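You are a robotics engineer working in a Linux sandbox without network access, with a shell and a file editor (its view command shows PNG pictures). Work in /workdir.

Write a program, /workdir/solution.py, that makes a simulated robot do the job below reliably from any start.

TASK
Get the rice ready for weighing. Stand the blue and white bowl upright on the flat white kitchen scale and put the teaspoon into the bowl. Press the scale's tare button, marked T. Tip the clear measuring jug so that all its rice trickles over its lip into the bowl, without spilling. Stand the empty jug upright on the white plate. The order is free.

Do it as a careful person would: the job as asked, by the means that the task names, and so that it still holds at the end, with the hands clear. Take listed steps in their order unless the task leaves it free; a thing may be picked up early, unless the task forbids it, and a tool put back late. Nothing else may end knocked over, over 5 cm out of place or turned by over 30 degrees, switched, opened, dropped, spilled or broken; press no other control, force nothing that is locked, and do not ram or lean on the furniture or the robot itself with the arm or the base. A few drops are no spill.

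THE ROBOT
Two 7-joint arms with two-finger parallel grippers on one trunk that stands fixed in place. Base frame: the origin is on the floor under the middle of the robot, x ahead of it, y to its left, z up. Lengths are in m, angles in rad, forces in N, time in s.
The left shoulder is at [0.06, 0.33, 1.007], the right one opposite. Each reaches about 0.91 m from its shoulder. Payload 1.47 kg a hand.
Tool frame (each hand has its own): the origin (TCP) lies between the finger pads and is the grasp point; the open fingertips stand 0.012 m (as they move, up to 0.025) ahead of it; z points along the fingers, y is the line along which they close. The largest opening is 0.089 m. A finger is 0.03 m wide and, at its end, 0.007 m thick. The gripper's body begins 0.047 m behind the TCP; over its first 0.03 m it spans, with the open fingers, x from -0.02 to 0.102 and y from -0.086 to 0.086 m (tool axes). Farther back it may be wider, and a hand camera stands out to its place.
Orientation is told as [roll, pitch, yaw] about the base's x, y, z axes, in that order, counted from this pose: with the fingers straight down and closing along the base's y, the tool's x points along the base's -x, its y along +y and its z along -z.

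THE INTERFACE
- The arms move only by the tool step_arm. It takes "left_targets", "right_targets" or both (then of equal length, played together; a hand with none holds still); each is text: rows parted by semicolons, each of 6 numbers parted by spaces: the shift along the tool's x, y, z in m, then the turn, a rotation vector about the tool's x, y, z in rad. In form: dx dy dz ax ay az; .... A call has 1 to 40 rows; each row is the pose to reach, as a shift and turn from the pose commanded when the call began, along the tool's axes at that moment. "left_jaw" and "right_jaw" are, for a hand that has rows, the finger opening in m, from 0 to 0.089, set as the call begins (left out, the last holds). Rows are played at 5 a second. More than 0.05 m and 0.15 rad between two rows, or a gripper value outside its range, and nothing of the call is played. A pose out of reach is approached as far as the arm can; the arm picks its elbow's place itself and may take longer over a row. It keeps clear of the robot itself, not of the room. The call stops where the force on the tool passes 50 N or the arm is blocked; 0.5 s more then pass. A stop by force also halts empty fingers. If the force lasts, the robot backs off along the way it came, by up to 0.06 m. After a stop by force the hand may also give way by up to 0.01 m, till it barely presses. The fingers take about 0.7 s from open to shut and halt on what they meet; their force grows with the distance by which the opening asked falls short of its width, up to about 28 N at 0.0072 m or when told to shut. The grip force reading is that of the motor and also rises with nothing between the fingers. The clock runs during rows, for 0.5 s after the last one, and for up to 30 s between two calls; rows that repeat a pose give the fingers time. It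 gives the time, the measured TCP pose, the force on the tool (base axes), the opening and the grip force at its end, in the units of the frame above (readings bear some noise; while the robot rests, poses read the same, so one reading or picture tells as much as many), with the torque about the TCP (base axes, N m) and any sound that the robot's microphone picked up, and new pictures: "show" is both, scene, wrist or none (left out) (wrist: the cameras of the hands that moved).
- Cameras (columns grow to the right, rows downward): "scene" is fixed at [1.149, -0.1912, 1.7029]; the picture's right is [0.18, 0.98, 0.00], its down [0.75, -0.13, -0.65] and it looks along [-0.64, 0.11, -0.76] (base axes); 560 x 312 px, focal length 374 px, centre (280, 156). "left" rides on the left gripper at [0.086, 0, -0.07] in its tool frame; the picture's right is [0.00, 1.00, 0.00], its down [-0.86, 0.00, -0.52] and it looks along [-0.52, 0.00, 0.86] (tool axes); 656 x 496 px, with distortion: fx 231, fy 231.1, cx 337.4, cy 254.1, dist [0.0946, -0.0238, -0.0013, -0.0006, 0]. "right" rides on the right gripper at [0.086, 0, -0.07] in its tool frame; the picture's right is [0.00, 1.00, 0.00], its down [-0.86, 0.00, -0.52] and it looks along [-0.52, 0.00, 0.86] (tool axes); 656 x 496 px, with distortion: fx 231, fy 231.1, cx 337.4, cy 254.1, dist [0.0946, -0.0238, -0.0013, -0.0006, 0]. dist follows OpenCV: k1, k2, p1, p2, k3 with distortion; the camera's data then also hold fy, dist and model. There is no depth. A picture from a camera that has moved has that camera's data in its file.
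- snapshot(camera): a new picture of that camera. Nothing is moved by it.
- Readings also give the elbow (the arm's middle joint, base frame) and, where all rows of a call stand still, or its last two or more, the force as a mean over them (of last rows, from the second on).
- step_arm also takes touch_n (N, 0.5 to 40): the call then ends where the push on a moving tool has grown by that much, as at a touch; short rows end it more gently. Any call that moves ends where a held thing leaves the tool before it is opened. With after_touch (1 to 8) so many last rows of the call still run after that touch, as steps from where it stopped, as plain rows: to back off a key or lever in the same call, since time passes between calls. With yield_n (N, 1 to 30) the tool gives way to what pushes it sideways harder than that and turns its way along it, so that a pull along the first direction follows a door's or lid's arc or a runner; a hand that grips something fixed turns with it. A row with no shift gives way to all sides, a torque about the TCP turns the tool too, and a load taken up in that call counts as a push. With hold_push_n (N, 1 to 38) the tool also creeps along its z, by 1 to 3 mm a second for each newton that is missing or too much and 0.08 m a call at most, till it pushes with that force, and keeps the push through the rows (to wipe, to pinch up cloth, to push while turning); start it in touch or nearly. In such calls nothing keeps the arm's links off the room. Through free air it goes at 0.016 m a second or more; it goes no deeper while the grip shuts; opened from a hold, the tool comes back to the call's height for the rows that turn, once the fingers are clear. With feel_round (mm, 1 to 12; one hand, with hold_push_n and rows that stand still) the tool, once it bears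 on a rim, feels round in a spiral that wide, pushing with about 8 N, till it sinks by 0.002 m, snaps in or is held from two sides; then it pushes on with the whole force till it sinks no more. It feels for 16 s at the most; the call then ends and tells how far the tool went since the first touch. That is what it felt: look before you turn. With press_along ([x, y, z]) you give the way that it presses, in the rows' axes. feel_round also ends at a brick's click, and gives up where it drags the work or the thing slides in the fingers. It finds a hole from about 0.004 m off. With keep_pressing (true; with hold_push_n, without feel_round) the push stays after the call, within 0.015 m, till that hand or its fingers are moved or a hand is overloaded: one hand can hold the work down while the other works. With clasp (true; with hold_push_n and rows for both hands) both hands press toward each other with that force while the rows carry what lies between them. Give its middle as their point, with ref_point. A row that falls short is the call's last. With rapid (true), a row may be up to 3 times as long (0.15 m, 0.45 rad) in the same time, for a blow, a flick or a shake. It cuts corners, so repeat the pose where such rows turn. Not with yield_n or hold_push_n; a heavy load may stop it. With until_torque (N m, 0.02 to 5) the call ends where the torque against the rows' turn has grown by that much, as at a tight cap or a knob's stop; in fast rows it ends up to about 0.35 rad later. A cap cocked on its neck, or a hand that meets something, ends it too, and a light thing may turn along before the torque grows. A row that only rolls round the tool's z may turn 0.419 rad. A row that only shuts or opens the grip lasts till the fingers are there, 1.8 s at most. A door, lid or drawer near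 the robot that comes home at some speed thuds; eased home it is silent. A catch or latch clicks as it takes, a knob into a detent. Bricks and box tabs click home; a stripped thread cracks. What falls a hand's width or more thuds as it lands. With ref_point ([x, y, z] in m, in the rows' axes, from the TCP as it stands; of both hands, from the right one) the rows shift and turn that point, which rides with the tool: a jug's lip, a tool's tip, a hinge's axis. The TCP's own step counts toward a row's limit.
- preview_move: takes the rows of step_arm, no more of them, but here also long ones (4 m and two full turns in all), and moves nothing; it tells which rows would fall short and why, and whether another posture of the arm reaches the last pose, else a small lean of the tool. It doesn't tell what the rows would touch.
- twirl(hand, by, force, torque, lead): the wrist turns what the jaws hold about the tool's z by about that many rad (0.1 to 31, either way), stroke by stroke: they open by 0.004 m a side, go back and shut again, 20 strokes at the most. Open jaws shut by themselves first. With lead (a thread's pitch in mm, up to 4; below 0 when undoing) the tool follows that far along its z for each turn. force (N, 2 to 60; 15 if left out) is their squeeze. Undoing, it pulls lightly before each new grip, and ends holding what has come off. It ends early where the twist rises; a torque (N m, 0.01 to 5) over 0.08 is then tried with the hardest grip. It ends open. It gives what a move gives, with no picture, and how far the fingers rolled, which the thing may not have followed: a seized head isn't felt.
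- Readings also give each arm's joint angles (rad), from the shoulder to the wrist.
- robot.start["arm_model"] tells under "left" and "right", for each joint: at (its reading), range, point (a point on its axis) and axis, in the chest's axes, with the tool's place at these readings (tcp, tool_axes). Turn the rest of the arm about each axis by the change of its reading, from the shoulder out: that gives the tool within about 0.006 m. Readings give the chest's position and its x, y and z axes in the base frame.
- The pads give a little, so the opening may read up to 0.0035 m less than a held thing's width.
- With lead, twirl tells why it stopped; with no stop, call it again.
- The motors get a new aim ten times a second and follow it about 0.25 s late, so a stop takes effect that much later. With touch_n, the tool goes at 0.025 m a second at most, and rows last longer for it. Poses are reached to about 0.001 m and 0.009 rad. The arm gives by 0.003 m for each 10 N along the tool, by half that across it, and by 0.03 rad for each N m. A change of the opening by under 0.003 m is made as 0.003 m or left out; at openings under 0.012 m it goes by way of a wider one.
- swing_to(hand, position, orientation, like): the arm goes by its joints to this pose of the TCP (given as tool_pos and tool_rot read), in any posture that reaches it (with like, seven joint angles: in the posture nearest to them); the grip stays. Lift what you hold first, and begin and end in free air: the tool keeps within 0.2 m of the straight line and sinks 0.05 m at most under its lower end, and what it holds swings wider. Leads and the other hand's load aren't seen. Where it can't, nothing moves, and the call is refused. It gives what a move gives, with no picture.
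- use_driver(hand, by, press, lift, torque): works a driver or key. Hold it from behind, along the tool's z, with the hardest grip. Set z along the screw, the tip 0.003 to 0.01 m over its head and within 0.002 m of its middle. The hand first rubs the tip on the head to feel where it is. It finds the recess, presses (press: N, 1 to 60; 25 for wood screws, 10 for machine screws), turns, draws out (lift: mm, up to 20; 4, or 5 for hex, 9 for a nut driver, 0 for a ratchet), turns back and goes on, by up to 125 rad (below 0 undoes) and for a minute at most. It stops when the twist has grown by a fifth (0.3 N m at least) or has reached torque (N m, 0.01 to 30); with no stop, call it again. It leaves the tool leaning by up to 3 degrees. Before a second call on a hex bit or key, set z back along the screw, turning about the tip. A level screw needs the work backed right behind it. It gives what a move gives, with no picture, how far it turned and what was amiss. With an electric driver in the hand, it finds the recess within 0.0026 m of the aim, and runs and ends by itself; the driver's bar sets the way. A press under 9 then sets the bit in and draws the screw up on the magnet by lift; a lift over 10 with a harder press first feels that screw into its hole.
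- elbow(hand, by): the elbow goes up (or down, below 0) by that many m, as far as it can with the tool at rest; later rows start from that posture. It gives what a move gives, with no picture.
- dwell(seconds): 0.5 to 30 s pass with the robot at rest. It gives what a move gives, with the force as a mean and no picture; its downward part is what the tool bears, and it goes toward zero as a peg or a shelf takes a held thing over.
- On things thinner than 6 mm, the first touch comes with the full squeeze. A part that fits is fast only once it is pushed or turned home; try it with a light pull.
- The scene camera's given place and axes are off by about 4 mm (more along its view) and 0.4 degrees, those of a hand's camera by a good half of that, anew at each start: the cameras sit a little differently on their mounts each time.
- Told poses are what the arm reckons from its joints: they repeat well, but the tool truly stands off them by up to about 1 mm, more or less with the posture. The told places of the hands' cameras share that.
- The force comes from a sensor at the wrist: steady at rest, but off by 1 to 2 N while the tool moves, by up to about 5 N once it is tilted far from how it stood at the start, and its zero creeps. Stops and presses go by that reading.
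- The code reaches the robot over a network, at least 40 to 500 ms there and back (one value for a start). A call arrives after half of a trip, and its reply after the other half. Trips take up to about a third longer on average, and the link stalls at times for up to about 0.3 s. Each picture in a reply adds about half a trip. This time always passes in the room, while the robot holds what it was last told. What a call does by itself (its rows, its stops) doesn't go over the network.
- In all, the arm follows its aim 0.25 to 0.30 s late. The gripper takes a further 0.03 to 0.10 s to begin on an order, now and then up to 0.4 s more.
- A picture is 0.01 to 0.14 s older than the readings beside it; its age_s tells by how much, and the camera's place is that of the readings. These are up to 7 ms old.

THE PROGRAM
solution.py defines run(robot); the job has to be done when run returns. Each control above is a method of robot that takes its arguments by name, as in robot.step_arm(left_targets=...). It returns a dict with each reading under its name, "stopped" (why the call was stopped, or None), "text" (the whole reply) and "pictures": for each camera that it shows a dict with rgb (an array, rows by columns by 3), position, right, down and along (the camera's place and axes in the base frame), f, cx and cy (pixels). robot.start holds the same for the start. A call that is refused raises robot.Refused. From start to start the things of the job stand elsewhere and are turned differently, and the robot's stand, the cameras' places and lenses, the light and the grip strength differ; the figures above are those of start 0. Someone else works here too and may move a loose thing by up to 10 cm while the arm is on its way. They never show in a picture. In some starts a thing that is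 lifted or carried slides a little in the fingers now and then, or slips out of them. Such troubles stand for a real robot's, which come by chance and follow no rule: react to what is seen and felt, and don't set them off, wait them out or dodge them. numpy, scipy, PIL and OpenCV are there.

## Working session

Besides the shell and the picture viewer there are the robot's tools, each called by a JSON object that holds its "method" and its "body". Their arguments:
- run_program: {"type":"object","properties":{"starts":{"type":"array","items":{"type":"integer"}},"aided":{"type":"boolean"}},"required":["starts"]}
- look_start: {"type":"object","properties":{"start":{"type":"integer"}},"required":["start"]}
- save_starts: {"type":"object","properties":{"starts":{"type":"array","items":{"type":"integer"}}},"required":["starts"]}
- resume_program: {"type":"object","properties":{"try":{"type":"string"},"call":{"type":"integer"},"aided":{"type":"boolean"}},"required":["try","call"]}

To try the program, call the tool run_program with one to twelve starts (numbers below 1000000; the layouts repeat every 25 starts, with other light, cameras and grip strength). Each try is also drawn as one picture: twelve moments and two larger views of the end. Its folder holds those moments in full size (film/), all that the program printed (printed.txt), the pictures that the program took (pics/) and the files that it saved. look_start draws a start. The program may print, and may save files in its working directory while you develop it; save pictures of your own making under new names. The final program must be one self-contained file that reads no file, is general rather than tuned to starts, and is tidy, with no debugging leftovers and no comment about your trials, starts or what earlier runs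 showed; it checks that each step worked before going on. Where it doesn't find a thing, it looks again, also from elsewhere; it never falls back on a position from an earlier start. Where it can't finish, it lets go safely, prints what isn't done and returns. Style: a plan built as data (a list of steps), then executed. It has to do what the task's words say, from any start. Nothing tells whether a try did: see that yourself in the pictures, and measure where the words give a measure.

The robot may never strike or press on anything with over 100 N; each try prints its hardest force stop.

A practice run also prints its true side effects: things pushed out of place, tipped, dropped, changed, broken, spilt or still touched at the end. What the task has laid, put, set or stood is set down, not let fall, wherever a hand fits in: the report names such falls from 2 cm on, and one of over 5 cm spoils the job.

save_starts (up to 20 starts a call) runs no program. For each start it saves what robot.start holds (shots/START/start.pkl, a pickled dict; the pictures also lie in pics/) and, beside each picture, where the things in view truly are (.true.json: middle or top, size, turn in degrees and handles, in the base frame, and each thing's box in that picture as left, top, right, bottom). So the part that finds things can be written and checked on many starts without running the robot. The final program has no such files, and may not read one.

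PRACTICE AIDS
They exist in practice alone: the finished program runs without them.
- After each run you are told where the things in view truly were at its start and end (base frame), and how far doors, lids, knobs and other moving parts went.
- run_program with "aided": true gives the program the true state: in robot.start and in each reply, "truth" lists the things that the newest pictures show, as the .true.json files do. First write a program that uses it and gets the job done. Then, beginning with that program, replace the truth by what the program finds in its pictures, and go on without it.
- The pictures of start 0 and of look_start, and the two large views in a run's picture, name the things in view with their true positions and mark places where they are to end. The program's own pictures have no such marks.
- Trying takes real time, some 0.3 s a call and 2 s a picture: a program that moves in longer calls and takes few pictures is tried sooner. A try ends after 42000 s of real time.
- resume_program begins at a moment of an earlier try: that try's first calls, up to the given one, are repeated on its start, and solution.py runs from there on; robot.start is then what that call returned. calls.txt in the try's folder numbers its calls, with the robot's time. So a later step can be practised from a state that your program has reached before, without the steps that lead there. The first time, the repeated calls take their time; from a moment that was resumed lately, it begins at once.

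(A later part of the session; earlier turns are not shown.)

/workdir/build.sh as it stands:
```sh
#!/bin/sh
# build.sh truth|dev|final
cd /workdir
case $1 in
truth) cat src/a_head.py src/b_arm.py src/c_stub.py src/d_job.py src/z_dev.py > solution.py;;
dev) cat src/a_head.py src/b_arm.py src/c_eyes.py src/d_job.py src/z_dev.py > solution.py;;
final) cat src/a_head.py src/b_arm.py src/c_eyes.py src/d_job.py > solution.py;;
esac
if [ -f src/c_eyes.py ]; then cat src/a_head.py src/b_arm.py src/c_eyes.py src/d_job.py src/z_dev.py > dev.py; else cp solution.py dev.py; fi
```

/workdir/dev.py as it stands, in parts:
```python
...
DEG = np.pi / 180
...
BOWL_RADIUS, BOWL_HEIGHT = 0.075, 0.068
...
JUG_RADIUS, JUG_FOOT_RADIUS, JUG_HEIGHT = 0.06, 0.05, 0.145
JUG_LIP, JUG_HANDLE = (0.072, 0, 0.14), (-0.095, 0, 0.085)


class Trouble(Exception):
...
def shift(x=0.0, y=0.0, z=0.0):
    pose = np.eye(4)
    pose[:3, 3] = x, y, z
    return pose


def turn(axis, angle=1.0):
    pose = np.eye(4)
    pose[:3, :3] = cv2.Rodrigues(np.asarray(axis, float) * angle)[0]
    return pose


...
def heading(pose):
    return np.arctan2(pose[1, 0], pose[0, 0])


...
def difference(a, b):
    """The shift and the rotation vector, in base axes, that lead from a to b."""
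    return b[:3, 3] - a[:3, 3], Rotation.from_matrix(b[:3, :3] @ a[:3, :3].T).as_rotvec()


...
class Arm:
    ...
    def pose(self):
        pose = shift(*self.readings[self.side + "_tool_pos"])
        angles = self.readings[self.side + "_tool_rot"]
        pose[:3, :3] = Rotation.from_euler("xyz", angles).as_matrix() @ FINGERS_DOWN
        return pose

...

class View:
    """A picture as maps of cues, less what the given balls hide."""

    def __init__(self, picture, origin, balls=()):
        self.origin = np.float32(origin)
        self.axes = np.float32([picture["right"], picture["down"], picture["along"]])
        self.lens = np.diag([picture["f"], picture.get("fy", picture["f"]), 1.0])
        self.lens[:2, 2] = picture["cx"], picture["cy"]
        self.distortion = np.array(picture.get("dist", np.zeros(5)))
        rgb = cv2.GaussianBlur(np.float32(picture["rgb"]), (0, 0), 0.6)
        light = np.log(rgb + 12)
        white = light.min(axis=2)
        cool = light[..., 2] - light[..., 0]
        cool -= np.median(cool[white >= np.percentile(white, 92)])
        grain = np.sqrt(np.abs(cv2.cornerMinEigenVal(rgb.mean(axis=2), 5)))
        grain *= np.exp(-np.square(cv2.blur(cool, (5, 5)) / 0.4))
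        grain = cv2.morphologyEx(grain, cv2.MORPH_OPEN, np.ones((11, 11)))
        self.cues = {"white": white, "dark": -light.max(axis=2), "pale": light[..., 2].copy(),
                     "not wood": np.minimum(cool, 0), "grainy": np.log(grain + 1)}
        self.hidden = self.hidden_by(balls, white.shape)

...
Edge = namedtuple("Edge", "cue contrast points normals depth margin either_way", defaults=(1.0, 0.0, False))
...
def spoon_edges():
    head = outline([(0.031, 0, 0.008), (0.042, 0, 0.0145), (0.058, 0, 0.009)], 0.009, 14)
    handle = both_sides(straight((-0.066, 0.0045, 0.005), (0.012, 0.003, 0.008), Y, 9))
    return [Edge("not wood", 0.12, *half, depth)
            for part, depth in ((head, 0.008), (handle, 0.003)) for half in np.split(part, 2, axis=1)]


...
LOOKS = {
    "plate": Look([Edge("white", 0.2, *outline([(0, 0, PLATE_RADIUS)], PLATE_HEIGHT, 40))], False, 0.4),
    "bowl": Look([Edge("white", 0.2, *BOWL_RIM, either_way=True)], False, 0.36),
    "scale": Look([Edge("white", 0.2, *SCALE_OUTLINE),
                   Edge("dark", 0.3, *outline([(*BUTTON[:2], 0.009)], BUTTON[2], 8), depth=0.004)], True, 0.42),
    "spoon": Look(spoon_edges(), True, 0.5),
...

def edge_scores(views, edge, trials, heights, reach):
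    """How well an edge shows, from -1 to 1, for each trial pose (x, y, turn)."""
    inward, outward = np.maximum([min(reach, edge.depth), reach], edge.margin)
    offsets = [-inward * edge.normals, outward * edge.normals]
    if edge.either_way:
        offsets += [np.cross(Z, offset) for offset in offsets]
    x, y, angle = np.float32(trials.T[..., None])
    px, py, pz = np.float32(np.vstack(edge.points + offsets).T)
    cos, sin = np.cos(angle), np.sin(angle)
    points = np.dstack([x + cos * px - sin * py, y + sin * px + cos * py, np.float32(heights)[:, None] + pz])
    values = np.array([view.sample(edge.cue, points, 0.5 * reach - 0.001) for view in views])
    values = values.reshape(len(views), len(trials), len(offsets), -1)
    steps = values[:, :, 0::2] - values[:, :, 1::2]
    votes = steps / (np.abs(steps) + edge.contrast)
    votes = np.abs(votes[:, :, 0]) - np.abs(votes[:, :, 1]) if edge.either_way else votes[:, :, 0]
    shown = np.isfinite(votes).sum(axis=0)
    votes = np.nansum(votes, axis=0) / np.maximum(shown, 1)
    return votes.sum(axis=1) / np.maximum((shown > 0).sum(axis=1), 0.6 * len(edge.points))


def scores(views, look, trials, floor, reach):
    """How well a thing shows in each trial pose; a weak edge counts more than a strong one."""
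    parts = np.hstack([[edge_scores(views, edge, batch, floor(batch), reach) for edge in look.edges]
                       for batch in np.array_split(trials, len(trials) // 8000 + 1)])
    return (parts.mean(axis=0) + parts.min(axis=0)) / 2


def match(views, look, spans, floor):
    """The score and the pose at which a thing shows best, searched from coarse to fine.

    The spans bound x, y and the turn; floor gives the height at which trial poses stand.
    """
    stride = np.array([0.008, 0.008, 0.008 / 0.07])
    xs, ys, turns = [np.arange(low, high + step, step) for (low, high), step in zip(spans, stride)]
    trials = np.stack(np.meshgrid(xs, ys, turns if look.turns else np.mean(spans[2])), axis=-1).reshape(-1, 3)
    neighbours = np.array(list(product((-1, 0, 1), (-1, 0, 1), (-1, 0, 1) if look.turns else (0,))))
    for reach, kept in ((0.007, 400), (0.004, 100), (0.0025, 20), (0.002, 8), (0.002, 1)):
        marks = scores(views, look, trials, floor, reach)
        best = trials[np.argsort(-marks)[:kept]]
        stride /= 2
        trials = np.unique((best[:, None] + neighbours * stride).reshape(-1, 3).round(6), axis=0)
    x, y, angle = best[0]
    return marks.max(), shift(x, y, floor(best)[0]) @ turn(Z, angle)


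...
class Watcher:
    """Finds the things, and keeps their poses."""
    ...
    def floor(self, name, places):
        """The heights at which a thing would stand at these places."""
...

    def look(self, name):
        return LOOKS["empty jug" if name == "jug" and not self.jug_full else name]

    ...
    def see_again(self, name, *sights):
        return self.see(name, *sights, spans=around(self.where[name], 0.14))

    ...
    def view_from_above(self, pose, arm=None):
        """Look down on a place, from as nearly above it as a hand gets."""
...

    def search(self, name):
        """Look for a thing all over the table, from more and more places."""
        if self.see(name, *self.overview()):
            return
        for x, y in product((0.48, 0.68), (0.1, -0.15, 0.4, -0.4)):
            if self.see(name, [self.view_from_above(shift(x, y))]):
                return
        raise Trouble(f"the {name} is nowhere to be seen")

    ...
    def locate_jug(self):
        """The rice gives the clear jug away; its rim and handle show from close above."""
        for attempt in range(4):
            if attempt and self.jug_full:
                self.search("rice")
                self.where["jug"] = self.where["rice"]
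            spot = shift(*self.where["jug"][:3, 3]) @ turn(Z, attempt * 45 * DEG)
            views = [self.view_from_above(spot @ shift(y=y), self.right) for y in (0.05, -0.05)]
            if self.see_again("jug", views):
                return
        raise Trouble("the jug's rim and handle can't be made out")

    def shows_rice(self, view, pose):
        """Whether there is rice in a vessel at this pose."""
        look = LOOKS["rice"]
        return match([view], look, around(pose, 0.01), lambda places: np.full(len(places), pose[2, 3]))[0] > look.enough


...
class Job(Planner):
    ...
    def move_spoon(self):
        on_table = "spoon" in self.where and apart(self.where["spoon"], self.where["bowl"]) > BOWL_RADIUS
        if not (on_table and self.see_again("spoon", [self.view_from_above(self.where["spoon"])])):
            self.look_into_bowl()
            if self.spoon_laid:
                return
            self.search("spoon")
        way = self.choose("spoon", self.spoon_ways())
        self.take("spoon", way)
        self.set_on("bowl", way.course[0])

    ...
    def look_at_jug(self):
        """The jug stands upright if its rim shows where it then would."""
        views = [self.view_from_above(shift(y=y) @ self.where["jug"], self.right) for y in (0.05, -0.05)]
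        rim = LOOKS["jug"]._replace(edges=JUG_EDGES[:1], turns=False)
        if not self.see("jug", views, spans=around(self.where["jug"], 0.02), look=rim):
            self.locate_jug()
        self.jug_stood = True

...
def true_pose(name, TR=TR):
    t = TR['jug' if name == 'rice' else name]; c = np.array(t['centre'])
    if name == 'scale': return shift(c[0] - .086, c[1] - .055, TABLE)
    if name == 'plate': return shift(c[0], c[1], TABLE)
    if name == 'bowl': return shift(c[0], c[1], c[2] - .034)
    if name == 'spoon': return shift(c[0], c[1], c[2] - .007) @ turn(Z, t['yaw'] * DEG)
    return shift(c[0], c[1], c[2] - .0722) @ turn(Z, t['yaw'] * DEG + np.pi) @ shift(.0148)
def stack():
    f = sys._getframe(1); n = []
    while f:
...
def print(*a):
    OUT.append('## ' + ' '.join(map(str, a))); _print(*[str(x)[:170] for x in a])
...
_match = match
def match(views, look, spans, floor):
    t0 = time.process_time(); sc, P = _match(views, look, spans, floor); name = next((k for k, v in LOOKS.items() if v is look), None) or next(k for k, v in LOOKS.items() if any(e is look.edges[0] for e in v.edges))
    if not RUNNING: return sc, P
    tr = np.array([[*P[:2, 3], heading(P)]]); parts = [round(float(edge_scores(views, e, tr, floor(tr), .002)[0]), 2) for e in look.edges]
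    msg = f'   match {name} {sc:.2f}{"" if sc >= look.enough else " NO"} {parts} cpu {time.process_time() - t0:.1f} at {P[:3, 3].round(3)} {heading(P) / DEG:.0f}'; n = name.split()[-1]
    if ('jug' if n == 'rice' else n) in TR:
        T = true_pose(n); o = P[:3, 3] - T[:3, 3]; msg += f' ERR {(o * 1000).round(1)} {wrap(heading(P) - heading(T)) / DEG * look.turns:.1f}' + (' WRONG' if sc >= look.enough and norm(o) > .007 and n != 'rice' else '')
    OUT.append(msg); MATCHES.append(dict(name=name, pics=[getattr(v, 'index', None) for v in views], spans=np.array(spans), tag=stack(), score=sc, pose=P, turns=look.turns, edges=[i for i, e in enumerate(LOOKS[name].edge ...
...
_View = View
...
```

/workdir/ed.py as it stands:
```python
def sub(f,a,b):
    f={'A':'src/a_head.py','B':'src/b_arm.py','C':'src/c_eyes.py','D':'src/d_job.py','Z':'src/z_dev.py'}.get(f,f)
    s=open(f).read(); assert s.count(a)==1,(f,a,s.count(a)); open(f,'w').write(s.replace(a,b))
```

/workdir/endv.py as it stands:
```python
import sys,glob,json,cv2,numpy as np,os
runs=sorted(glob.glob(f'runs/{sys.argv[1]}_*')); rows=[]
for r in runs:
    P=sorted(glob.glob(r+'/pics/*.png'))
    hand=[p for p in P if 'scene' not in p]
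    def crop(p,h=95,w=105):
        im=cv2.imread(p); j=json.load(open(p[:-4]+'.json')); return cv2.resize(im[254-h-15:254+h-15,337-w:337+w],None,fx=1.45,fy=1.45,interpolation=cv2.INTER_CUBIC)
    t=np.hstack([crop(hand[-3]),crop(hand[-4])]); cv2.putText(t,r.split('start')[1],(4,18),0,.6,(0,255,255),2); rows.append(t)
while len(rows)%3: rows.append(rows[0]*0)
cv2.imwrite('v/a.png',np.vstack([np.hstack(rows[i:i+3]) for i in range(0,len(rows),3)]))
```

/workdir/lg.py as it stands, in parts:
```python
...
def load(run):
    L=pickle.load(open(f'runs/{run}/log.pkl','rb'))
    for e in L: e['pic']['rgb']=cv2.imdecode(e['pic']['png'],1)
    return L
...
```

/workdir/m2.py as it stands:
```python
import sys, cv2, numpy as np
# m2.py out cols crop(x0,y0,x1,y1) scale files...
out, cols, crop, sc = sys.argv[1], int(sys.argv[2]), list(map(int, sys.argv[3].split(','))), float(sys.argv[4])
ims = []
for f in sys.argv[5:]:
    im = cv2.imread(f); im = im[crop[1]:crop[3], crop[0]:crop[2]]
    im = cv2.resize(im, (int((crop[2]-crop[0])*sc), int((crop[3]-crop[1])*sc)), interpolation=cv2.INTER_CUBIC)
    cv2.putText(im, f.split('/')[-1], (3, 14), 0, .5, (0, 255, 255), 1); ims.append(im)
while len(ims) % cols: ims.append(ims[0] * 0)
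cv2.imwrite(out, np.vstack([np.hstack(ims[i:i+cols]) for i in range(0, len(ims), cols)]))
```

View /workdir/v/a.png

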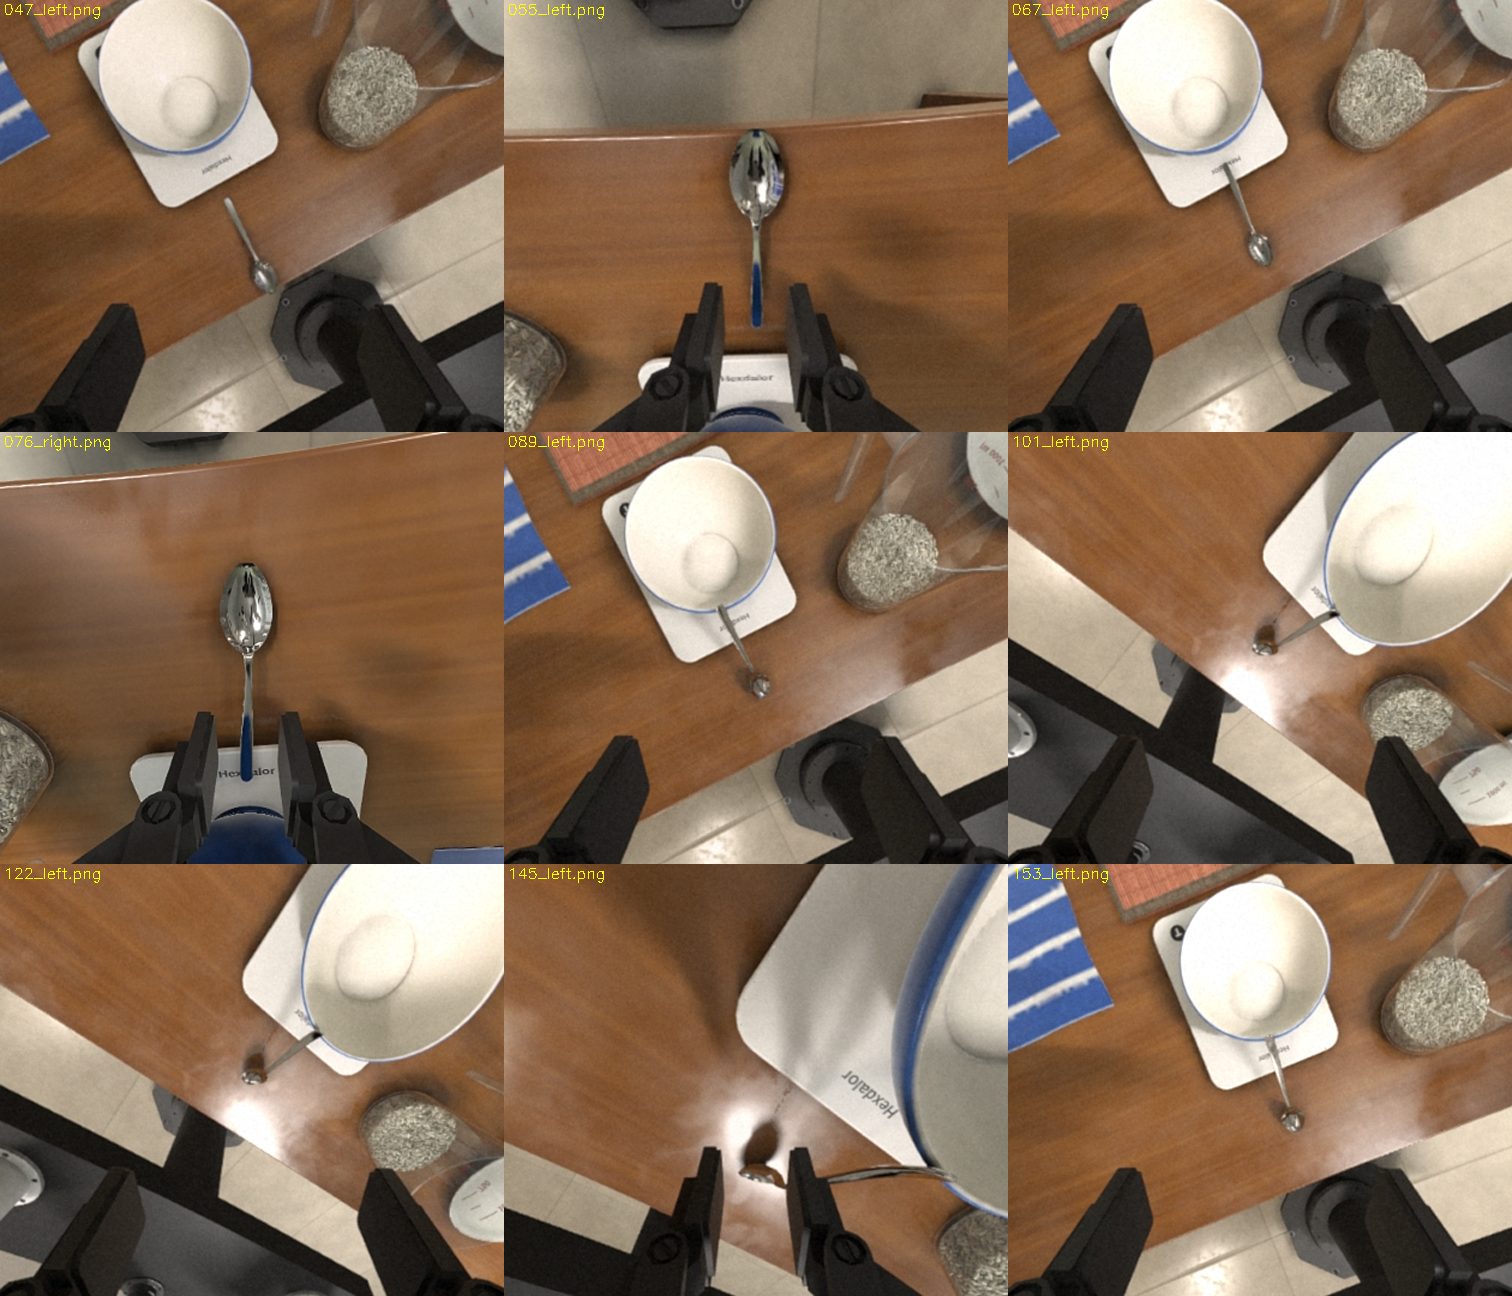

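```bash
cd /workdir && for f in runs/*/trace.txt; do n=$(grep -c "left the tool" $f); if [ $n -gt 0 ]; then echo "== $f $n"; grep -B2 -A1 "left the tool" $f | grep -v "^##" | grep -v "   pic\|   match" | sed -E 's/ q\[[^]]*\]//; s/ m\[[^]]*\]//' | cut -c1-330 | head -14; fi; done 2>/dev/null | head -120
```

```text
== runs/007_start0/trace.txt 2
80.5 r move_spoon/take/feel p[0.5287, -0.2344, 0.7867] f[0.2, -0.2, -0.2] g0.0279  
82.3 r move_spoon/take/set_jaw p[0.5287, -0.2344, 0.7869] f[0.1, -0.2, -0.1] g0.0084  spoon [0.529, -0.198, 0.767] y89.0 t2 inhand [-0.036  0.     0.02 ]
85.4 r move_spoon/carry/move p[0.5294, -0.2351, 0.9717] f[-0.1, -0.1, -0.2] g0.0 ['heard: thud', 'stopped in row 10 (right hand): the held thing left the tool; the commanded pose is now the measured one'] spoon [0.339, -0.048, 0.528] y-176.0 t67 FREE
87.3 r recover/let_go/set_jaw p[0.5294, -0.2351, 0.9714] f[-0.1, -0.1, -0.1] g0.0279 ['heard: thud, thud'] spoon [0.38, 0.209, 0.007] y52.0 t13 FREE
== runs/008_start0/trace.txt 2
83.8 r move_spoon/take/feel p[0.5276, -0.2348, 0.7862] f[0.0, -0.2, 0.1] g0.0279  
85.5 r move_spoon/take/set_jaw p[0.5275, -0.2348, 0.7862] f[-0.2, -0.2, 0.4] g0.0084  spoon [0.528, -0.198, 0.767] y89.0 t2 inhand [-0.037 -0.     0.019]
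88.7 r move_spoon/set_on/bring/carry/move p[0.5277, -0.2356, 0.9051] f[0.0, -0.3, 0.1] g0.0 ['heard: thud, thud', 'stopped in row 12 (right hand): the held thing left the tool; the commanded pose is now the measured one'] spoon [0.376, -0.237, 0.067] y-177.0 t67 FREE
90.5 r recover/let_go/set_jaw p[0.5278, -0.2356, 0.9051] f[-0.1, -0.2, 0.0] g0.0279  spoon [-0.415, -0.302, 0.005] y138.0 t155 FREE
== runs/011_start0/trace.txt 2
89.7 r move p[0.5271, -0.2355, 0.8155] f[0.2, -0.2, -0.2] g0.0084  spoon [0.528, -0.199, 0.796] y89.0 t2 inhand [-0.037 -0.     0.019]
91.2 r move p[0.5279, -0.2349, 0.8358] f[0.1, -0.1, 0.2] g0.0 ['stopped in row 4 (right hand): the held thing left the tool; the commanded pose is now the measured one'] spoon [0.529, -0.206, 0.767] y87.0 t18 inhand [-0.029 -0.     0.069]
93.0 r wait p[0.5279, -0.235, 0.8358] f[-0.1, -0.1, 0.3] g0.0  
== runs/012_start11/trace.txt 2
43.4 l move_bowl/take/set_jaw p[0.4405, 0.3714, 0.8257] f[-0.4, 0.2, -0.6] g0.0127  bowl [0.497, 0.421, 0.795] y-35.0 t0 inhand [ 0.    -0.061  0.053]
45.0 l move_bowl/set_on/bring/carry/move p[0.4394, 0.3708, 0.8518] f[-0.3, -0.1, -3.2] g0.0173  bowl [0.492, 0.416, 0.801] y-36.0 t13 inhand [ 0.001 -0.049  0.07 ]
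46.8 l move_bowl/set_on/bring/carry/move p[0.4652, 0.2722, 0.8523] f[-0.5, 0.2, -0.2] g0.0 ['stopped in row 6 (left hand): the held thing left the tool; the commanded pose is now the measured one'] bowl [0.501, 0.375, 0.794] y-21.0 t0 inhand [-0.071 -0.058  0.082]
49.2 l recover/let_go/set_jaw p[0.4651, 0.2725, 0.8514] f[-0.6, 0.4, -0.2] g0.04  
== runs/017_start2110/trace.txt 4
73.5 l move_spoon/take/feel p[0.4082, 0.0178, 0.7856] f[0.2, -0.2, 0.1] g0.0276  
74.9 l move_spoon/take/set_jaw p[0.4097, 0.0184, 0.7858] f[0.2, -0.1, 0.3] g0.0065  spoon [0.413, 0.017, 0.767] y156.0 t2 inhand [ 0.004 -0.     0.019]
76.6 l move_spoon/set_on/bring/carry/move p[0.4085, 0.0181, 0.8113] f[0.3, -0.2, 0.1] g0.0 ['stopped in row 5 (left hand): the held thing left the tool; the commanded pose is now the measured one'] spoon [0.414, 0.013, 0.767] y155.0 t13 inhand [0.007 0.002 0.044]
78.0 l recover/let_go/set_jaw p[0.4085, 0.018, 0.8115] f[0.0, -0.2, 0.1] g0.0279  
--
95.4 l move_spoon/take/feel p[0.4155, 0.0143, 0.7851] f[0.2, 0.0, 0.2] g0.0276  
97.1 l move_spoon/take/set_jaw p[0.4162, 0.0137, 0.7853] f[0.2, -0.1, 0.4] g0.0068  spoon [0.415, 0.014, 0.767] y154.0 t0 inhand [-0.001  0.     0.018]
98.8 l move_spoon/set_on/bring/carry/move p[0.4158, 0.013, 0.8262] f[0.2, -0.1, 0.2] g0.0 ['stopped in row 6 (left hand): the held thing left the tool; the commanded pose is now the measured one'] spoon [0.42, 0.013, 0.767] y154.0 t18 inhand [ 0.004 -0.002  0.059]
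100.5 l recover/let_go/set_jaw p[0.4159, 0.0131, 0.8265] f[0.4, 0.1, 0.2] g0.0279  
== runs/018_start1706/trace.txt 1
56.3 l move p[0.4503, 0.1988, 0.786] f[0.4, -0.3, -0.2] g0.0281  
57.9 l set_jaw p[0.4509, 0.1987, 0.7853] f[0.3, -0.2, 0.1] g0.0068  
59.4 l move p[0.4498, 0.1992, 0.8248] f[0.1, -0.1, -0.5] g0.0 ['stopped in row 6 (left hand): the held thing left the tool; the commanded pose is now the measured one'] spoon [0.455, 0.204, 0.767] y-105.0 t13 inhand [0.006 0.004 0.058]
== runs/018_start2009/trace.txt 2
66.3 l move p[0.509, -0.1165, 0.7853] f[-0.5, -0.2, 1.3] g0.028  
68.1 l set_jaw p[0.5089, -0.1166, 0.7854] f[-0.3, -0.2, 0.5] g0.0068  spoon [0.51, -0.118, 0.767] y117.0 t15 inhand [ 0.002 -0.     0.018]
70.0 l move p[0.5096, -0.1162, 0.8252] f[0.0, -0.4, 0.3] g0.0 ['stopped in row 6 (left hand): the held thing left the tool; the commanded pose is now the measured one'] spoon [0.51, -0.128, 0.767] y117.0 t13 inhand [0.011 0.005 0.058]
--
96.5 l move p[0.5097, -0.1275, 0.7856] f[-0.4, -0.3, -0.1] g0.028  
98.1 l set_jaw p[0.5096, -0.1274, 0.7857] f[-0.3, -0.4, 0.2] g0.0068  spoon [0.511, -0.129, 0.767] y112.0 t12 inhand [ 0.002 -0.001  0.019]
99.6 l move p[0.5103, -0.1273, 0.8229] f[-0.1, -0.1, -0.2] g0.0 ['stopped in row 6 (left hand): the held thing left the tool; the commanded pose is now the measured one'] spoon [0.518, -0.13, 0.767] y112.0 t18 inhand [ 0.005 -0.006  0.056]
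== runs/018_start35/trace.txt 1
127.9 l move p[0.4189, -0.0838, 0.7854] f[-0.9, 0.4, 2.3] g0.0282  
129.6 l set_jaw p[0.4184, -0.0834, 0.7852] f[0.0, -0.7, 1.8] g0.0067  spoon [0.419, -0.085, 0.767] y145.0 t4 inhand [0.001 0.001 0.018]
131.4 l move p[0.4185, -0.0839, 0.8253] f[-0.3, -0.1, -0.1] g0.0 ['stopped in row 6 (left hand): the held thing left the tool; the commanded pose is now the measured one'] spoon [0.428, -0.09, 0.767] y145.0 t5 inhand [ 0.011 -0.001  0.058]
```

```bash
cd /workdir && python3 endv.py 022 && cp v/a.png v/b.png && python3 disp.py 022; cat body.py | head -60
```

```text
def run(robot):
    job = Job(robot)
    sights = job.overview()
    job.survey(); job.locate_jug()
    for k in range(4):
        if attempt(job, 'spoon', [Job.move_spoon]):
            break
        attempt(job, 'free', [Job.recover])
```

View /workdir/v/a.png

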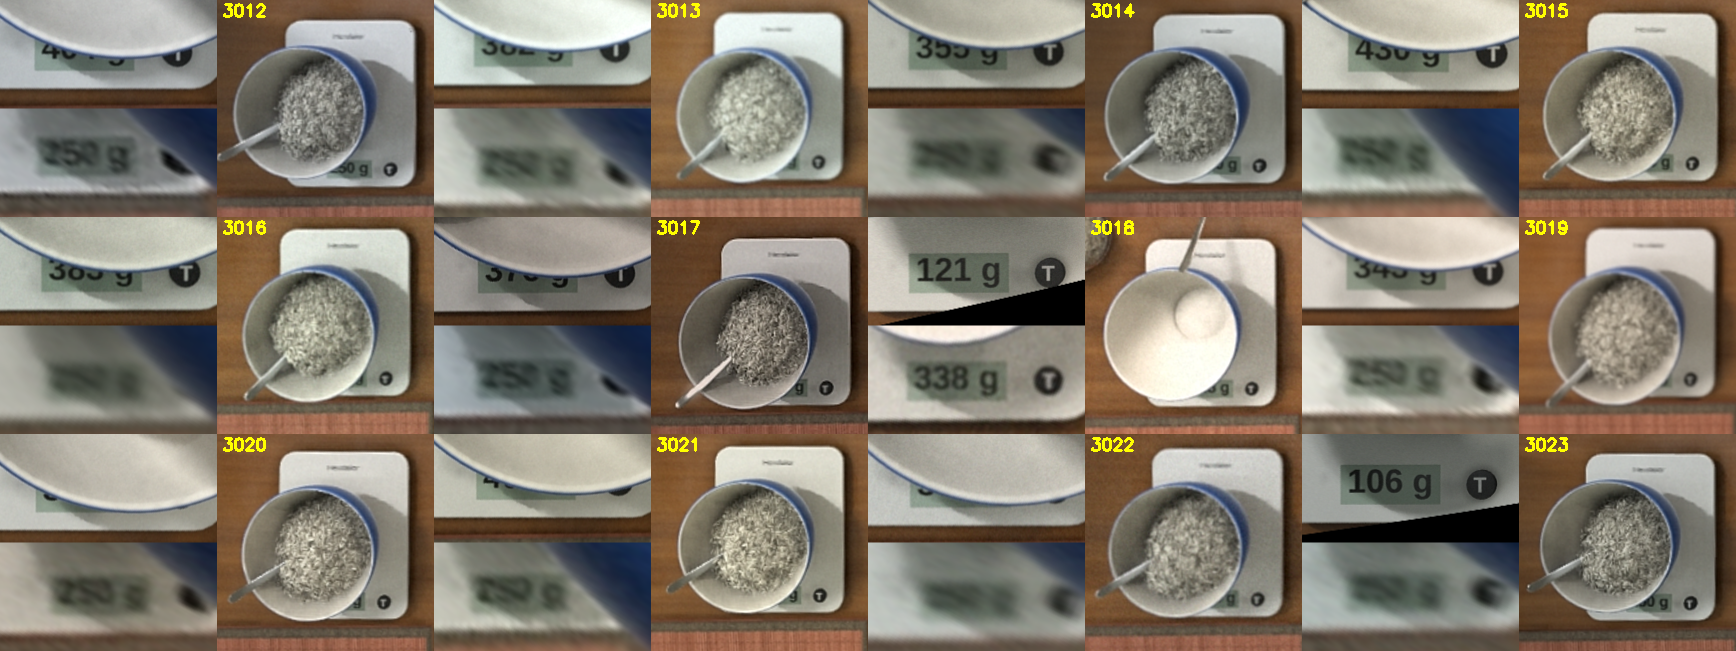

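View /workdir/v/b.png

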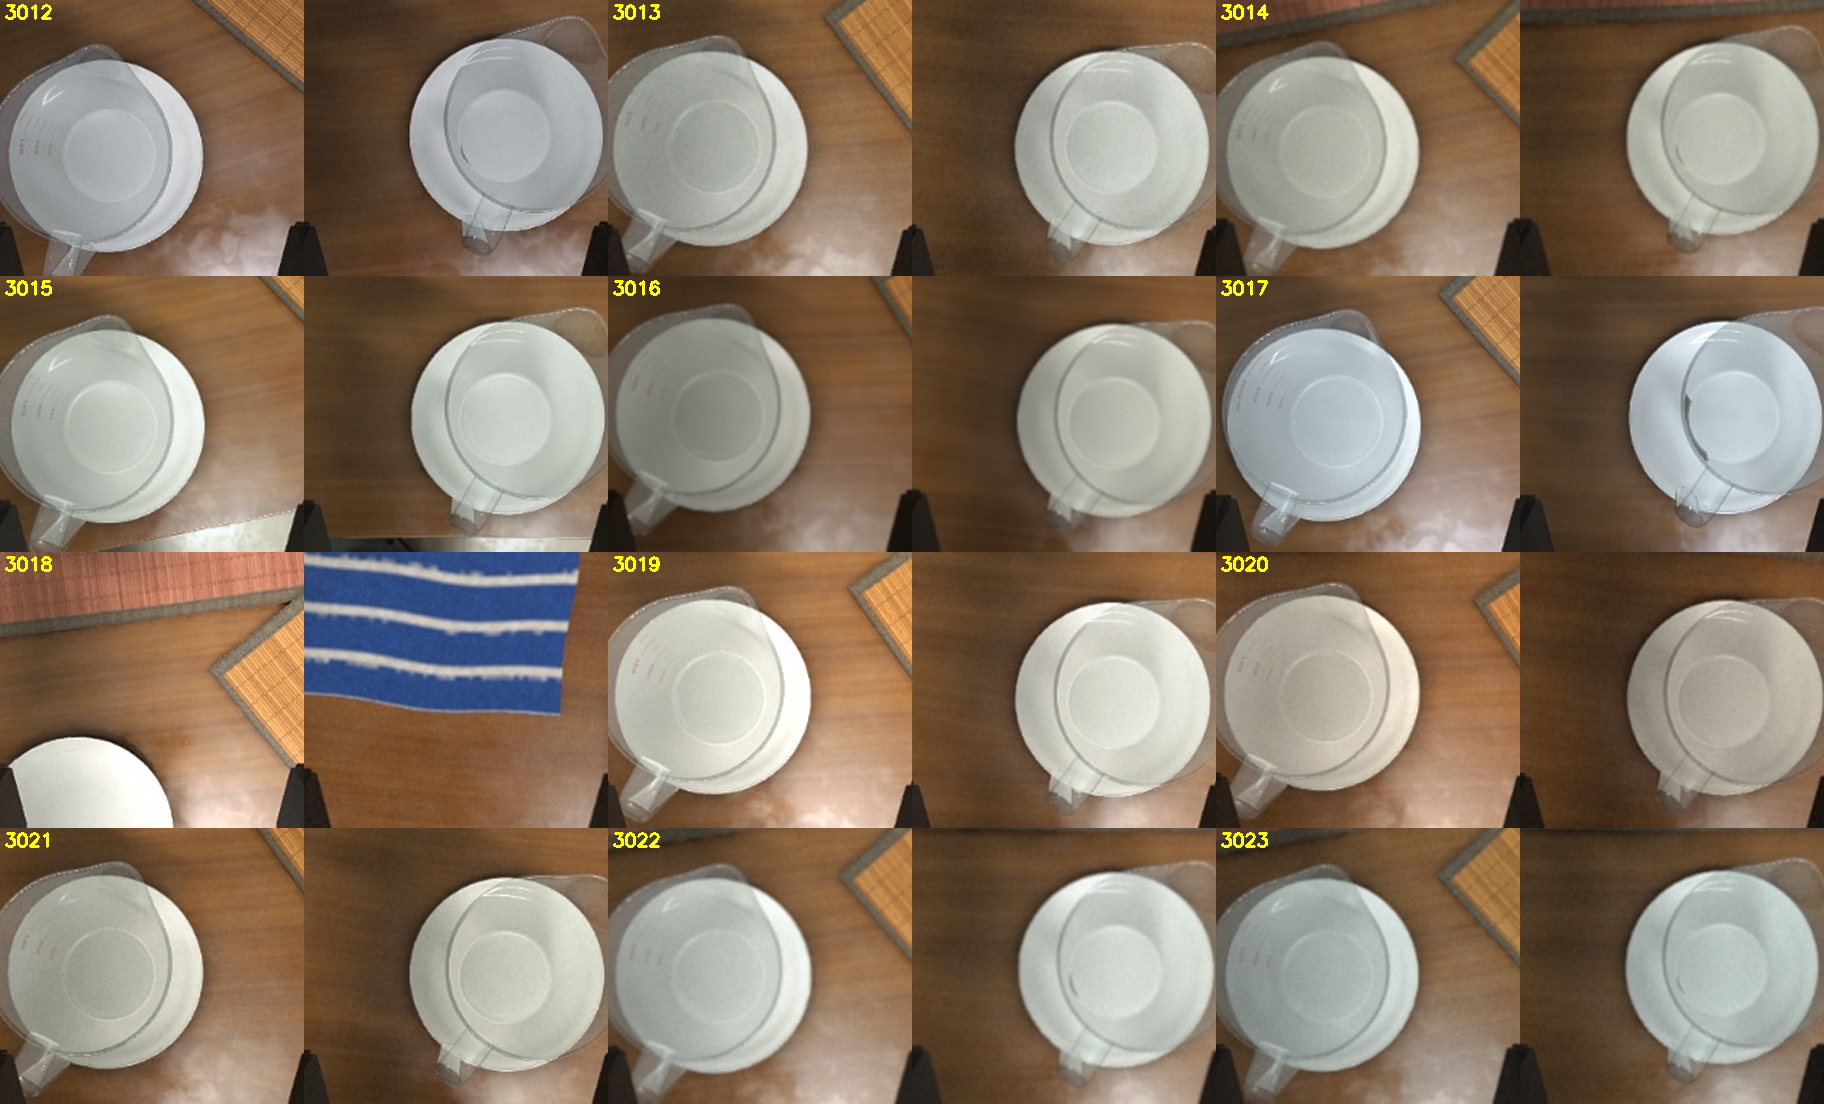

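```bash
cd /workdir && cp -r src src_v4 && cat ed.py && cat hm.py | head -50 && grep -n "floor" src/*.py | cut -c1-170; python3 - <<'E'
import pickle
L=pickle.load(open('runs/021_start118/log.pkl','rb'))
print(L[14]['truth']['spoon']); print(L[-1]['truth']['spoon'])
E
```

```text
def sub(f,a,b):
    f={'A':'src/a_head.py','B':'src/b_arm.py','C':'src/c_eyes.py','D':'src/d_job.py','Z':'src/z_dev.py'}.get(f,f)
    s=open(f).read(); assert s.count(a)==1,(f,a,s.count(a)); open(f,'w').write(s.replace(a,b))
import pickle,glob,sys,collections,numpy as np
out=collections.defaultdict(list)
for r in sorted(sum([glob.glob(f'runs/{k}_*') for k in sys.argv[1:]],[])):
    M=pickle.load(open(r+'/matches.pkl','rb')); i=0
    while i<len(M):
        m=M[i]
        if m['tag'].endswith('has_moved'):
            a=[x['score'] for x in M[i:i+3]]; b=[x['score'] for x in M[i+3:i+6]]
            out[(m['name'],m['tag'])].append((round(max(a),2),round(max(b),2),r[5:])); i+=6
        else:
            k=i+1
            while k<len(M) and M[k]['tag']==m['tag'] and M[k]['name']==m['name'] and np.array_equal(M[k]['spans'],m['spans']): k+=1
            out[(m['name'],m['tag'])].append((round(max(x['score'] for x in M[i:k]),2),r[5:])); i=k
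for k,v in sorted(out.items()):
    v.sort(); s=' '.join(f'{x[0]:.2f}' for x in v[:6])+f' .. {v[-1][0]:.2f} n{len(v)} low:{v[0][-1]}'
    if len(v[0])==3: w=max(v,key=lambda x:x[1]-x[0]); s+=f'  max gain {w[0]:.2f}>{w[1]:.2f} {w[2]}'
    print(k[0],k[1],':',s)
src/c_eyes.py:150:def scores(views, look, trials, floor, reach):
src/c_eyes.py:152:    parts = np.hstack([[edge_scores(views, edge, batch, floor(batch), reach) for edge in look.edges]
src/c_eyes.py:157:def match(views, look, spans, floor):
src/c_eyes.py:160:    The spans bound x, y and the turn; floor gives the height at which trial poses stand.
src/c_eyes.py:167:        marks = scores(views, look, trials, floor, reach)
src/c_eyes.py:172:    return marks.max(), shift(x, y, floor(best)[0]) @ turn(Z, angle)
src/d_job.py:35:    """The spoon with its head on the bowl's floor and its handle on the rim at a bearing."""
src/d_job.py:82:    def floor(self, name, places):
src/d_job.py:97:        found = [match(views, look or self.look(name), spans, partial(self.floor, name)) for views in sights]
src/z_dev.py:56:def match(views, look, spans, floor):
src/z_dev.py:57:    t0 = time.process_time(); sc, P = _match(views, look, spans, floor); name = next((k for k, v in LOOKS.items() if v is look), None) or next(k for k, v 
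src/z_dev.py:59:    tr = np.array([[*P[:2, 3], heading(P)]]); parts = [round(float(edge_scores(views, e, tr, floor(tr), .002)[0]), 2) for e in look.edges]
{'name': 'teaspoon', 'centre': [0.423, 0.132, 0.767], 'size': [0.14, 0.029, 0.014], 'yaw': 177.0, 'tilt': 0, 'foot_top_z': [0.76, 0.774], 'handles': [[0.442, 0.131, 0.767]]}
{'name': 'teaspoon', 'centre': [0.628, 0.117, 0.824], 'size': [0.14, 0.029, 0.014], 'yaw': 179.0, 'tilt': 33, 'foot_top_z': [0.78, 0.869], 'handles': [[0.644, 0.117, 0.835]]}
```

```bash
cd /workdir && python3 - <<'E'
from ed import sub
sub('C','''def edge_scores(views, edge, trials, heights, reach):
    """How well an edge shows, from -1 to 1, for each trial pose (x, y, turn)."""''','''def settle(places, rest):
    """Places (x, y, turn), each with the height and the pitch at which a thing rests there."""
    return np.column_stack(np.broadcast_arrays(*places.T, *rest(places)))


def edge_scores(views, edge, trials, reach):
    """How well an edge shows, from -1 to 1, for each trial pose (x, y, turn, height, pitch)."""''')
sub('C','''    x, y, angle = np.float32(trials.T[..., None])
''','''    x, y, angle, z, pitch = np.float32(trials.T[..., None])
''')
sub('C','''    cos, sin = np.cos(angle), np.sin(angle)
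    points = np.dstack([x + cos * px - sin * py, y + sin * px + cos * py, np.float32(heights)[:, None] + pz])
''','''    px, pz = np.cos(pitch) * px + np.sin(pitch) * pz, np.cos(pitch) * pz - np.sin(pitch) * px
    cos, sin = np.cos(angle), np.sin(angle)
    points = np.dstack([x + cos * px - sin * py, y + sin * px + cos * py, z + pz])
''')
sub('C','''def scores(views, look, trials, floor, reach):''','''def scores(views, look, trials, rest, reach):''')
sub('C','''    parts = np.hstack([[edge_scores(views, edge, batch, floor(batch), reach) for edge in look.edges]
                       for batch in np.array_split(trials, len(trials) // 8000 + 1)])
''','''    batches = (settle(batch, rest) for batch in np.array_split(trials, len(trials) // 8000 + 1))
    parts = np.hstack([[edge_scores(views, edge, batch, reach) for edge in look.edges] for batch in batches])
''')
sub('C','def match(views, look, spans, floor):','def match(views, look, spans, rest):')
sub('C','floor gives the height at which trial poses stand.','rest gives the thing\'s height and pitch at trial places.')
sub('C','marks = scores(views, look, trials, floor, reach)','marks = scores(views, look, trials, rest, reach)')
sub('C','''    x, y, angle = best[0]
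    return marks.max(), shift(x, y, floor(best)[0]) @ turn(Z, angle)''','''    x, y, angle, z, pitch = settle(best, rest)[0]
    return marks.max(), shift(x, y, z) @ turn(Z, angle) @ turn(Y, pitch)''')
sub('C','''        self.cues = {"white": white, "dark": -light.max(axis=2), "pale": light[..., 2].copy(),
                     "not wood": np.minimum(cool, 0), "grainy": np.log(grain + 1)}''','''        dark = -light.max(axis=2)
        self.cues = {"white": white, "dark": dark, "pale": light[..., 2].copy(),
                     "steel": np.minimum(cool, 0) + STEEL * dark, "grainy": np.log(grain + 1)}''')
sub('C','Edge("not wood", 0.12','Edge("steel", 0.12')
sub('C','class View:','STEEL = 0.5\n\n\nclass View:')
sub('D','''    def look(self, name):
''','''    def spoon_rest(self, on_rim, places):
        """The spoon's height and pitch, borne up on both sides of its balance; by the bowl's rim too, if asked."""
        rear, front = np.linspace(-0.064, 0.013, 12), np.linspace(0.021, 0.051, 4)
        along = np.column_stack([np.cos(places[:, 2]), np.sin(places[:, 2])])
        spots = np.vstack([places[:, :2] + x * along for x in (*rear, *front)])
        under = self.floor("spoon", spots)
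        if on_rim:
            bowl = self.where["bowl"]
            under[norm(spots - bowl[:2, 3], axis=1) < BOWL_RADIUS] = bowl[2, 3] + BOWL_HEIGHT
        behind, ahead = np.split(under.reshape(-1, len(places)), [len(rear)])
        slopes = (behind[:, None] - ahead) / (front - rear[:, None])[..., None]
        heights = (ahead + slopes * front[:, None]).reshape(-1, len(places))
        slopes = slopes.reshape(heights.shape)
        borne = np.argmax(heights - slopes * SPOON_BALANCE, axis=0), np.arange(len(places))
        return heights[borne], np.arctan(slopes[borne])

    def rests(self, name):
        """The ways in which a thing may rest."""
        if name == "spoon":
            return [partial(self.spoon_rest, on_rim) for on_rim in (False, True)]
        return [lambda places: (self.floor(name, places), 0.0)]

    def look(self, name):
''')
sub('D','''        found = [match(views, look or self.look(name), spans, partial(self.floor, name)) for views in sights]''',
'''        found = [match(views, look or self.look(name), spans, rest) for views in sights for rest in self.rests(name)]''')
sub('D','lambda places: np.full(len(places), pose[2, 3]))[0]','lambda places: (pose[2, 3], 0.0))[0]')
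sub('A','''JUG_LIP, JUG_HANDLE = (0.072, 0, 0.14), (-0.095, 0, 0.085)
''','''JUG_LIP, JUG_HANDLE = (0.072, 0, 0.14), (-0.095, 0, 0.085)
SPOON_BALANCE = 0.017
''')
sub('D','''    def search(self, name):''','''    def views_from_both_sides(self, pose, arm=None):
        """Two looks from above that, taken together, tell heights."""
        return [self.view_from_above(pose @ shift(y=y), arm) for y in (0.05, -0.05)]

    def search(self, name):''')
sub('D','''            views = [self.view_from_above(spot @ shift(y=y), self.right) for y in (0.05, -0.05)]
            if self.see_again("jug", views):''','''            if self.see_again("jug", self.views_from_both_sides(spot, self.right)):''')
sub('D','''        views = [self.view_from_above(shift(y=y) @ self.where["jug"], self.right) for y in (0.05, -0.05)]
''','''        views = self.views_from_both_sides(shift(*self.where["jug"][:3, 3]), self.right)
''')
sub('D','''self.see_again("spoon", [self.view_from_above(self.where["spoon"])])''','''self.see_again("spoon", self.views_from_both_sides(self.where["spoon"]))''')
sub('Z','''edge_scores(views, e, tr, floor(tr), .002)''','''edge_scores(views, e, settle(tr, floor), .002)''')
sub('Z','''{heading(P) / DEG:.0f}'; n = name''','''{heading(P) / DEG:.0f} p{-np.arcsin(P[2, 0]) / DEG:.0f}'; n = name''')
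sub('Z','''    if name == 'spoon': return shift(c[0], c[1], c[2] - .007) @ turn(Z, t['yaw'] * DEG)''','''    if name == 'spoon':
        h = np.array(t['handles'][0]) - c; p = np.arcsin(np.clip(h[2] / .019, -1, 1)) if t['tilt'] > 3 and abs(h[2]) > .0015 else 0
        if p and abs(abs(p) / DEG - t['tilt']) < 6: p = np.sign(p) * t['tilt'] * DEG
        return shift(*c) @ turn(Z, t['yaw'] * DEG) @ turn(Y, p) @ shift(z=-.007)''')
E
./build.sh dev; cat > sp.py <<'E'
import sys, glob, pickle, cv2, numpy as np, dev
from dev import *
from multiprocessing import Pool
cv2.setNumThreads(1)
def watcher(truth):
    w = Watcher.__new__(Watcher); w.jug_full = True
    w.where = {n: true_pose(n, truth) for n in ('scale', 'plate', 'bowl') if n in truth}
    return w
def view(e):
    p = dict(e['pic']); p['rgb'] = cv2.imdecode(p['png'], 1); return dev._View(p, e['origin'], e['balls'])
def one(a):
    r, k = a; dev.STEEL = k
    L = pickle.load(open(r + '/log.pkl', 'rb')); M = pickle.load(open(r + '/matches.pkl', 'rb')); out = []; seen = set()
    for m in M:
        if m['name'] != 'spoon' or tuple(m['pics']) in seen: continue
        seen.add(tuple(m['pics'])); es = [L[i] for i in m['pics']]; tr = es[-1]['truth']
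        if 'spoon' not in tr: continue
        w = watcher(tr); look = LOOKS['spoon']._replace(edges=[LOOKS['spoon'].edges[i] for i in m['edges']], turns=m['turns'])
        vs = [view(e) for e in es]; T = true_pose('spoon', tr)
        res = [dev._match(vs, look, m['spans'], rest) for rest in w.rests('spoon')]
        sc, P = max(res, key=lambda x: x[0]); o, rv = difference(T, P)
        out.append((m['tag'], r[5:], m['pics'], round(float(sc), 2), [round(float(x[0]), 2) for x in res], round(float(m['score']), 2), (T[:3, :3].T @ o * 1000).round(1).tolist(), round(norm(rv) / DEG, 1), tr['spoon']['tilt']))
    return out
if __name__ == '__main__':
    runs = sorted(sum([glob.glob(f'runs/{k}_*') for k in sys.argv[2].split(',')], []))
    for k in map(float, sys.argv[1].split(',')):
        R = sum(Pool(8).map(one, [(r, k) for r in runs]), []); pickle.dump(R, open(f'v/sp_{k}.pkl', 'wb'))
        print('k', k)
        for tag in sorted({x[0] for x in R}):
            X = [x for x in R if x[0] == tag]; good = [x for x in X if norm(x[6]) < 8 and x[7] < 10]; bad = [x for x in X if x not in good]
            e = np.array([x[6] for x in good] or [[0, 0, 0]])
            print(' ', tag, len(X), 'good', len(good), 'scores', sorted(x[3] for x in good)[:6], 'med', np.median([x[3] for x in good] or [0]), 'err', e.mean(0).round(1), e.std(0).round(1), np.abs(e).max(0), '| bad top', sorted((x[3] for x in bad), reverse=True)[:6])
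        if len(sys.argv) > 3:
            for x in R: print(x)
E
nproc; time python3 sp.py 0,0.3,0.5,0.7 015,021
```

```text
2
k 0.0
  move_spoon 26 good 26 scores [0.58, 0.59, 0.6, 0.61, 0.61, 0.61] med 0.655 err [ 1.7 -0.1  0. ] [2.1 1.  0. ] [7.4 1.9 0. ] | bad top []
  move_spoon/take/approach/make_sure 59 good 57 scores [0.31, 0.5, 0.51, 0.52, 0.52, 0.53] med 0.69 err [ 2.3 -0.8  0. ] [1.8 1.1 0. ] [7.4 3.6 0. ] | bad top [0.39, 0.31]
  survey 48 good 42 scores [0.49, 0.5, 0.53, 0.56, 0.56, 0.56] med 0.675 err [1.  0.4 0. ] [2.6 1.9 0. ] [6.  7.4 0. ] | bad top [0.66, 0.6, 0.46, 0.46, 0.46, 0.44]
k 0.3
  move_spoon 26 good 25 scores [0.33, 0.4, 0.42, 0.42, 0.48, 0.49] med 0.57 err [1.3 0.1 0. ] [2.1 1.3 0. ] [5.8 3.3 0. ] | bad top [0.37]
  move_spoon/take/approach/make_sure 59 good 57 scores [0.36, 0.36, 0.37, 0.38, 0.39, 0.42] med 0.62 err [ 1.9 -0.6  0. ] [2.8 1.3 0. ] [7.9 3.1 0. ] | bad top [0.42, 0.34]
  survey 48 good 35 scores [0.48, 0.49, 0.51, 0.51, 0.54, 0.55] med 0.64 err [1.7 0.2 0. ] [2.6 1.6 0. ] [7.6 3.4 0. ] | bad top [0.61, 0.57, 0.57, 0.54, 0.51, 0.51]
k 0.5
  move_spoon 26 good 22 scores [0.33, 0.34, 0.38, 0.39, 0.42, 0.45] med 0.5 err [ 1.8 -0.8  0. ] [3.1 2.7 0. ] [7.  5.7 0. ] | bad top [0.41, 0.37, 0.34, 0.31]
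  move_spoon/take/approach/make_sure 59 good 55 scores [0.33, 0.36, 0.37, 0.39, 0.39, 0.41] med 0.57 err [ 0.1 -0.4  0. ] [2.8 1.8 0. ] [6.3 5.3 0. ] | bad top [0.58, 0.48, 0.36, 0.3]
  survey 48 good 25 scores [0.5, 0.53, 0.56, 0.58, 0.59, 0.59] med 0.63 err [1.9 0.6 0. ] [2.  2.1 0. ] [5.8 6.7 0. ] | bad top [0.64, 0.56, 0.55, 0.54, 0.53, 0.53]
Still running in the background as job /tmp/bash_jobs.1000/2a3fb1d62796 (pid 7570).
```

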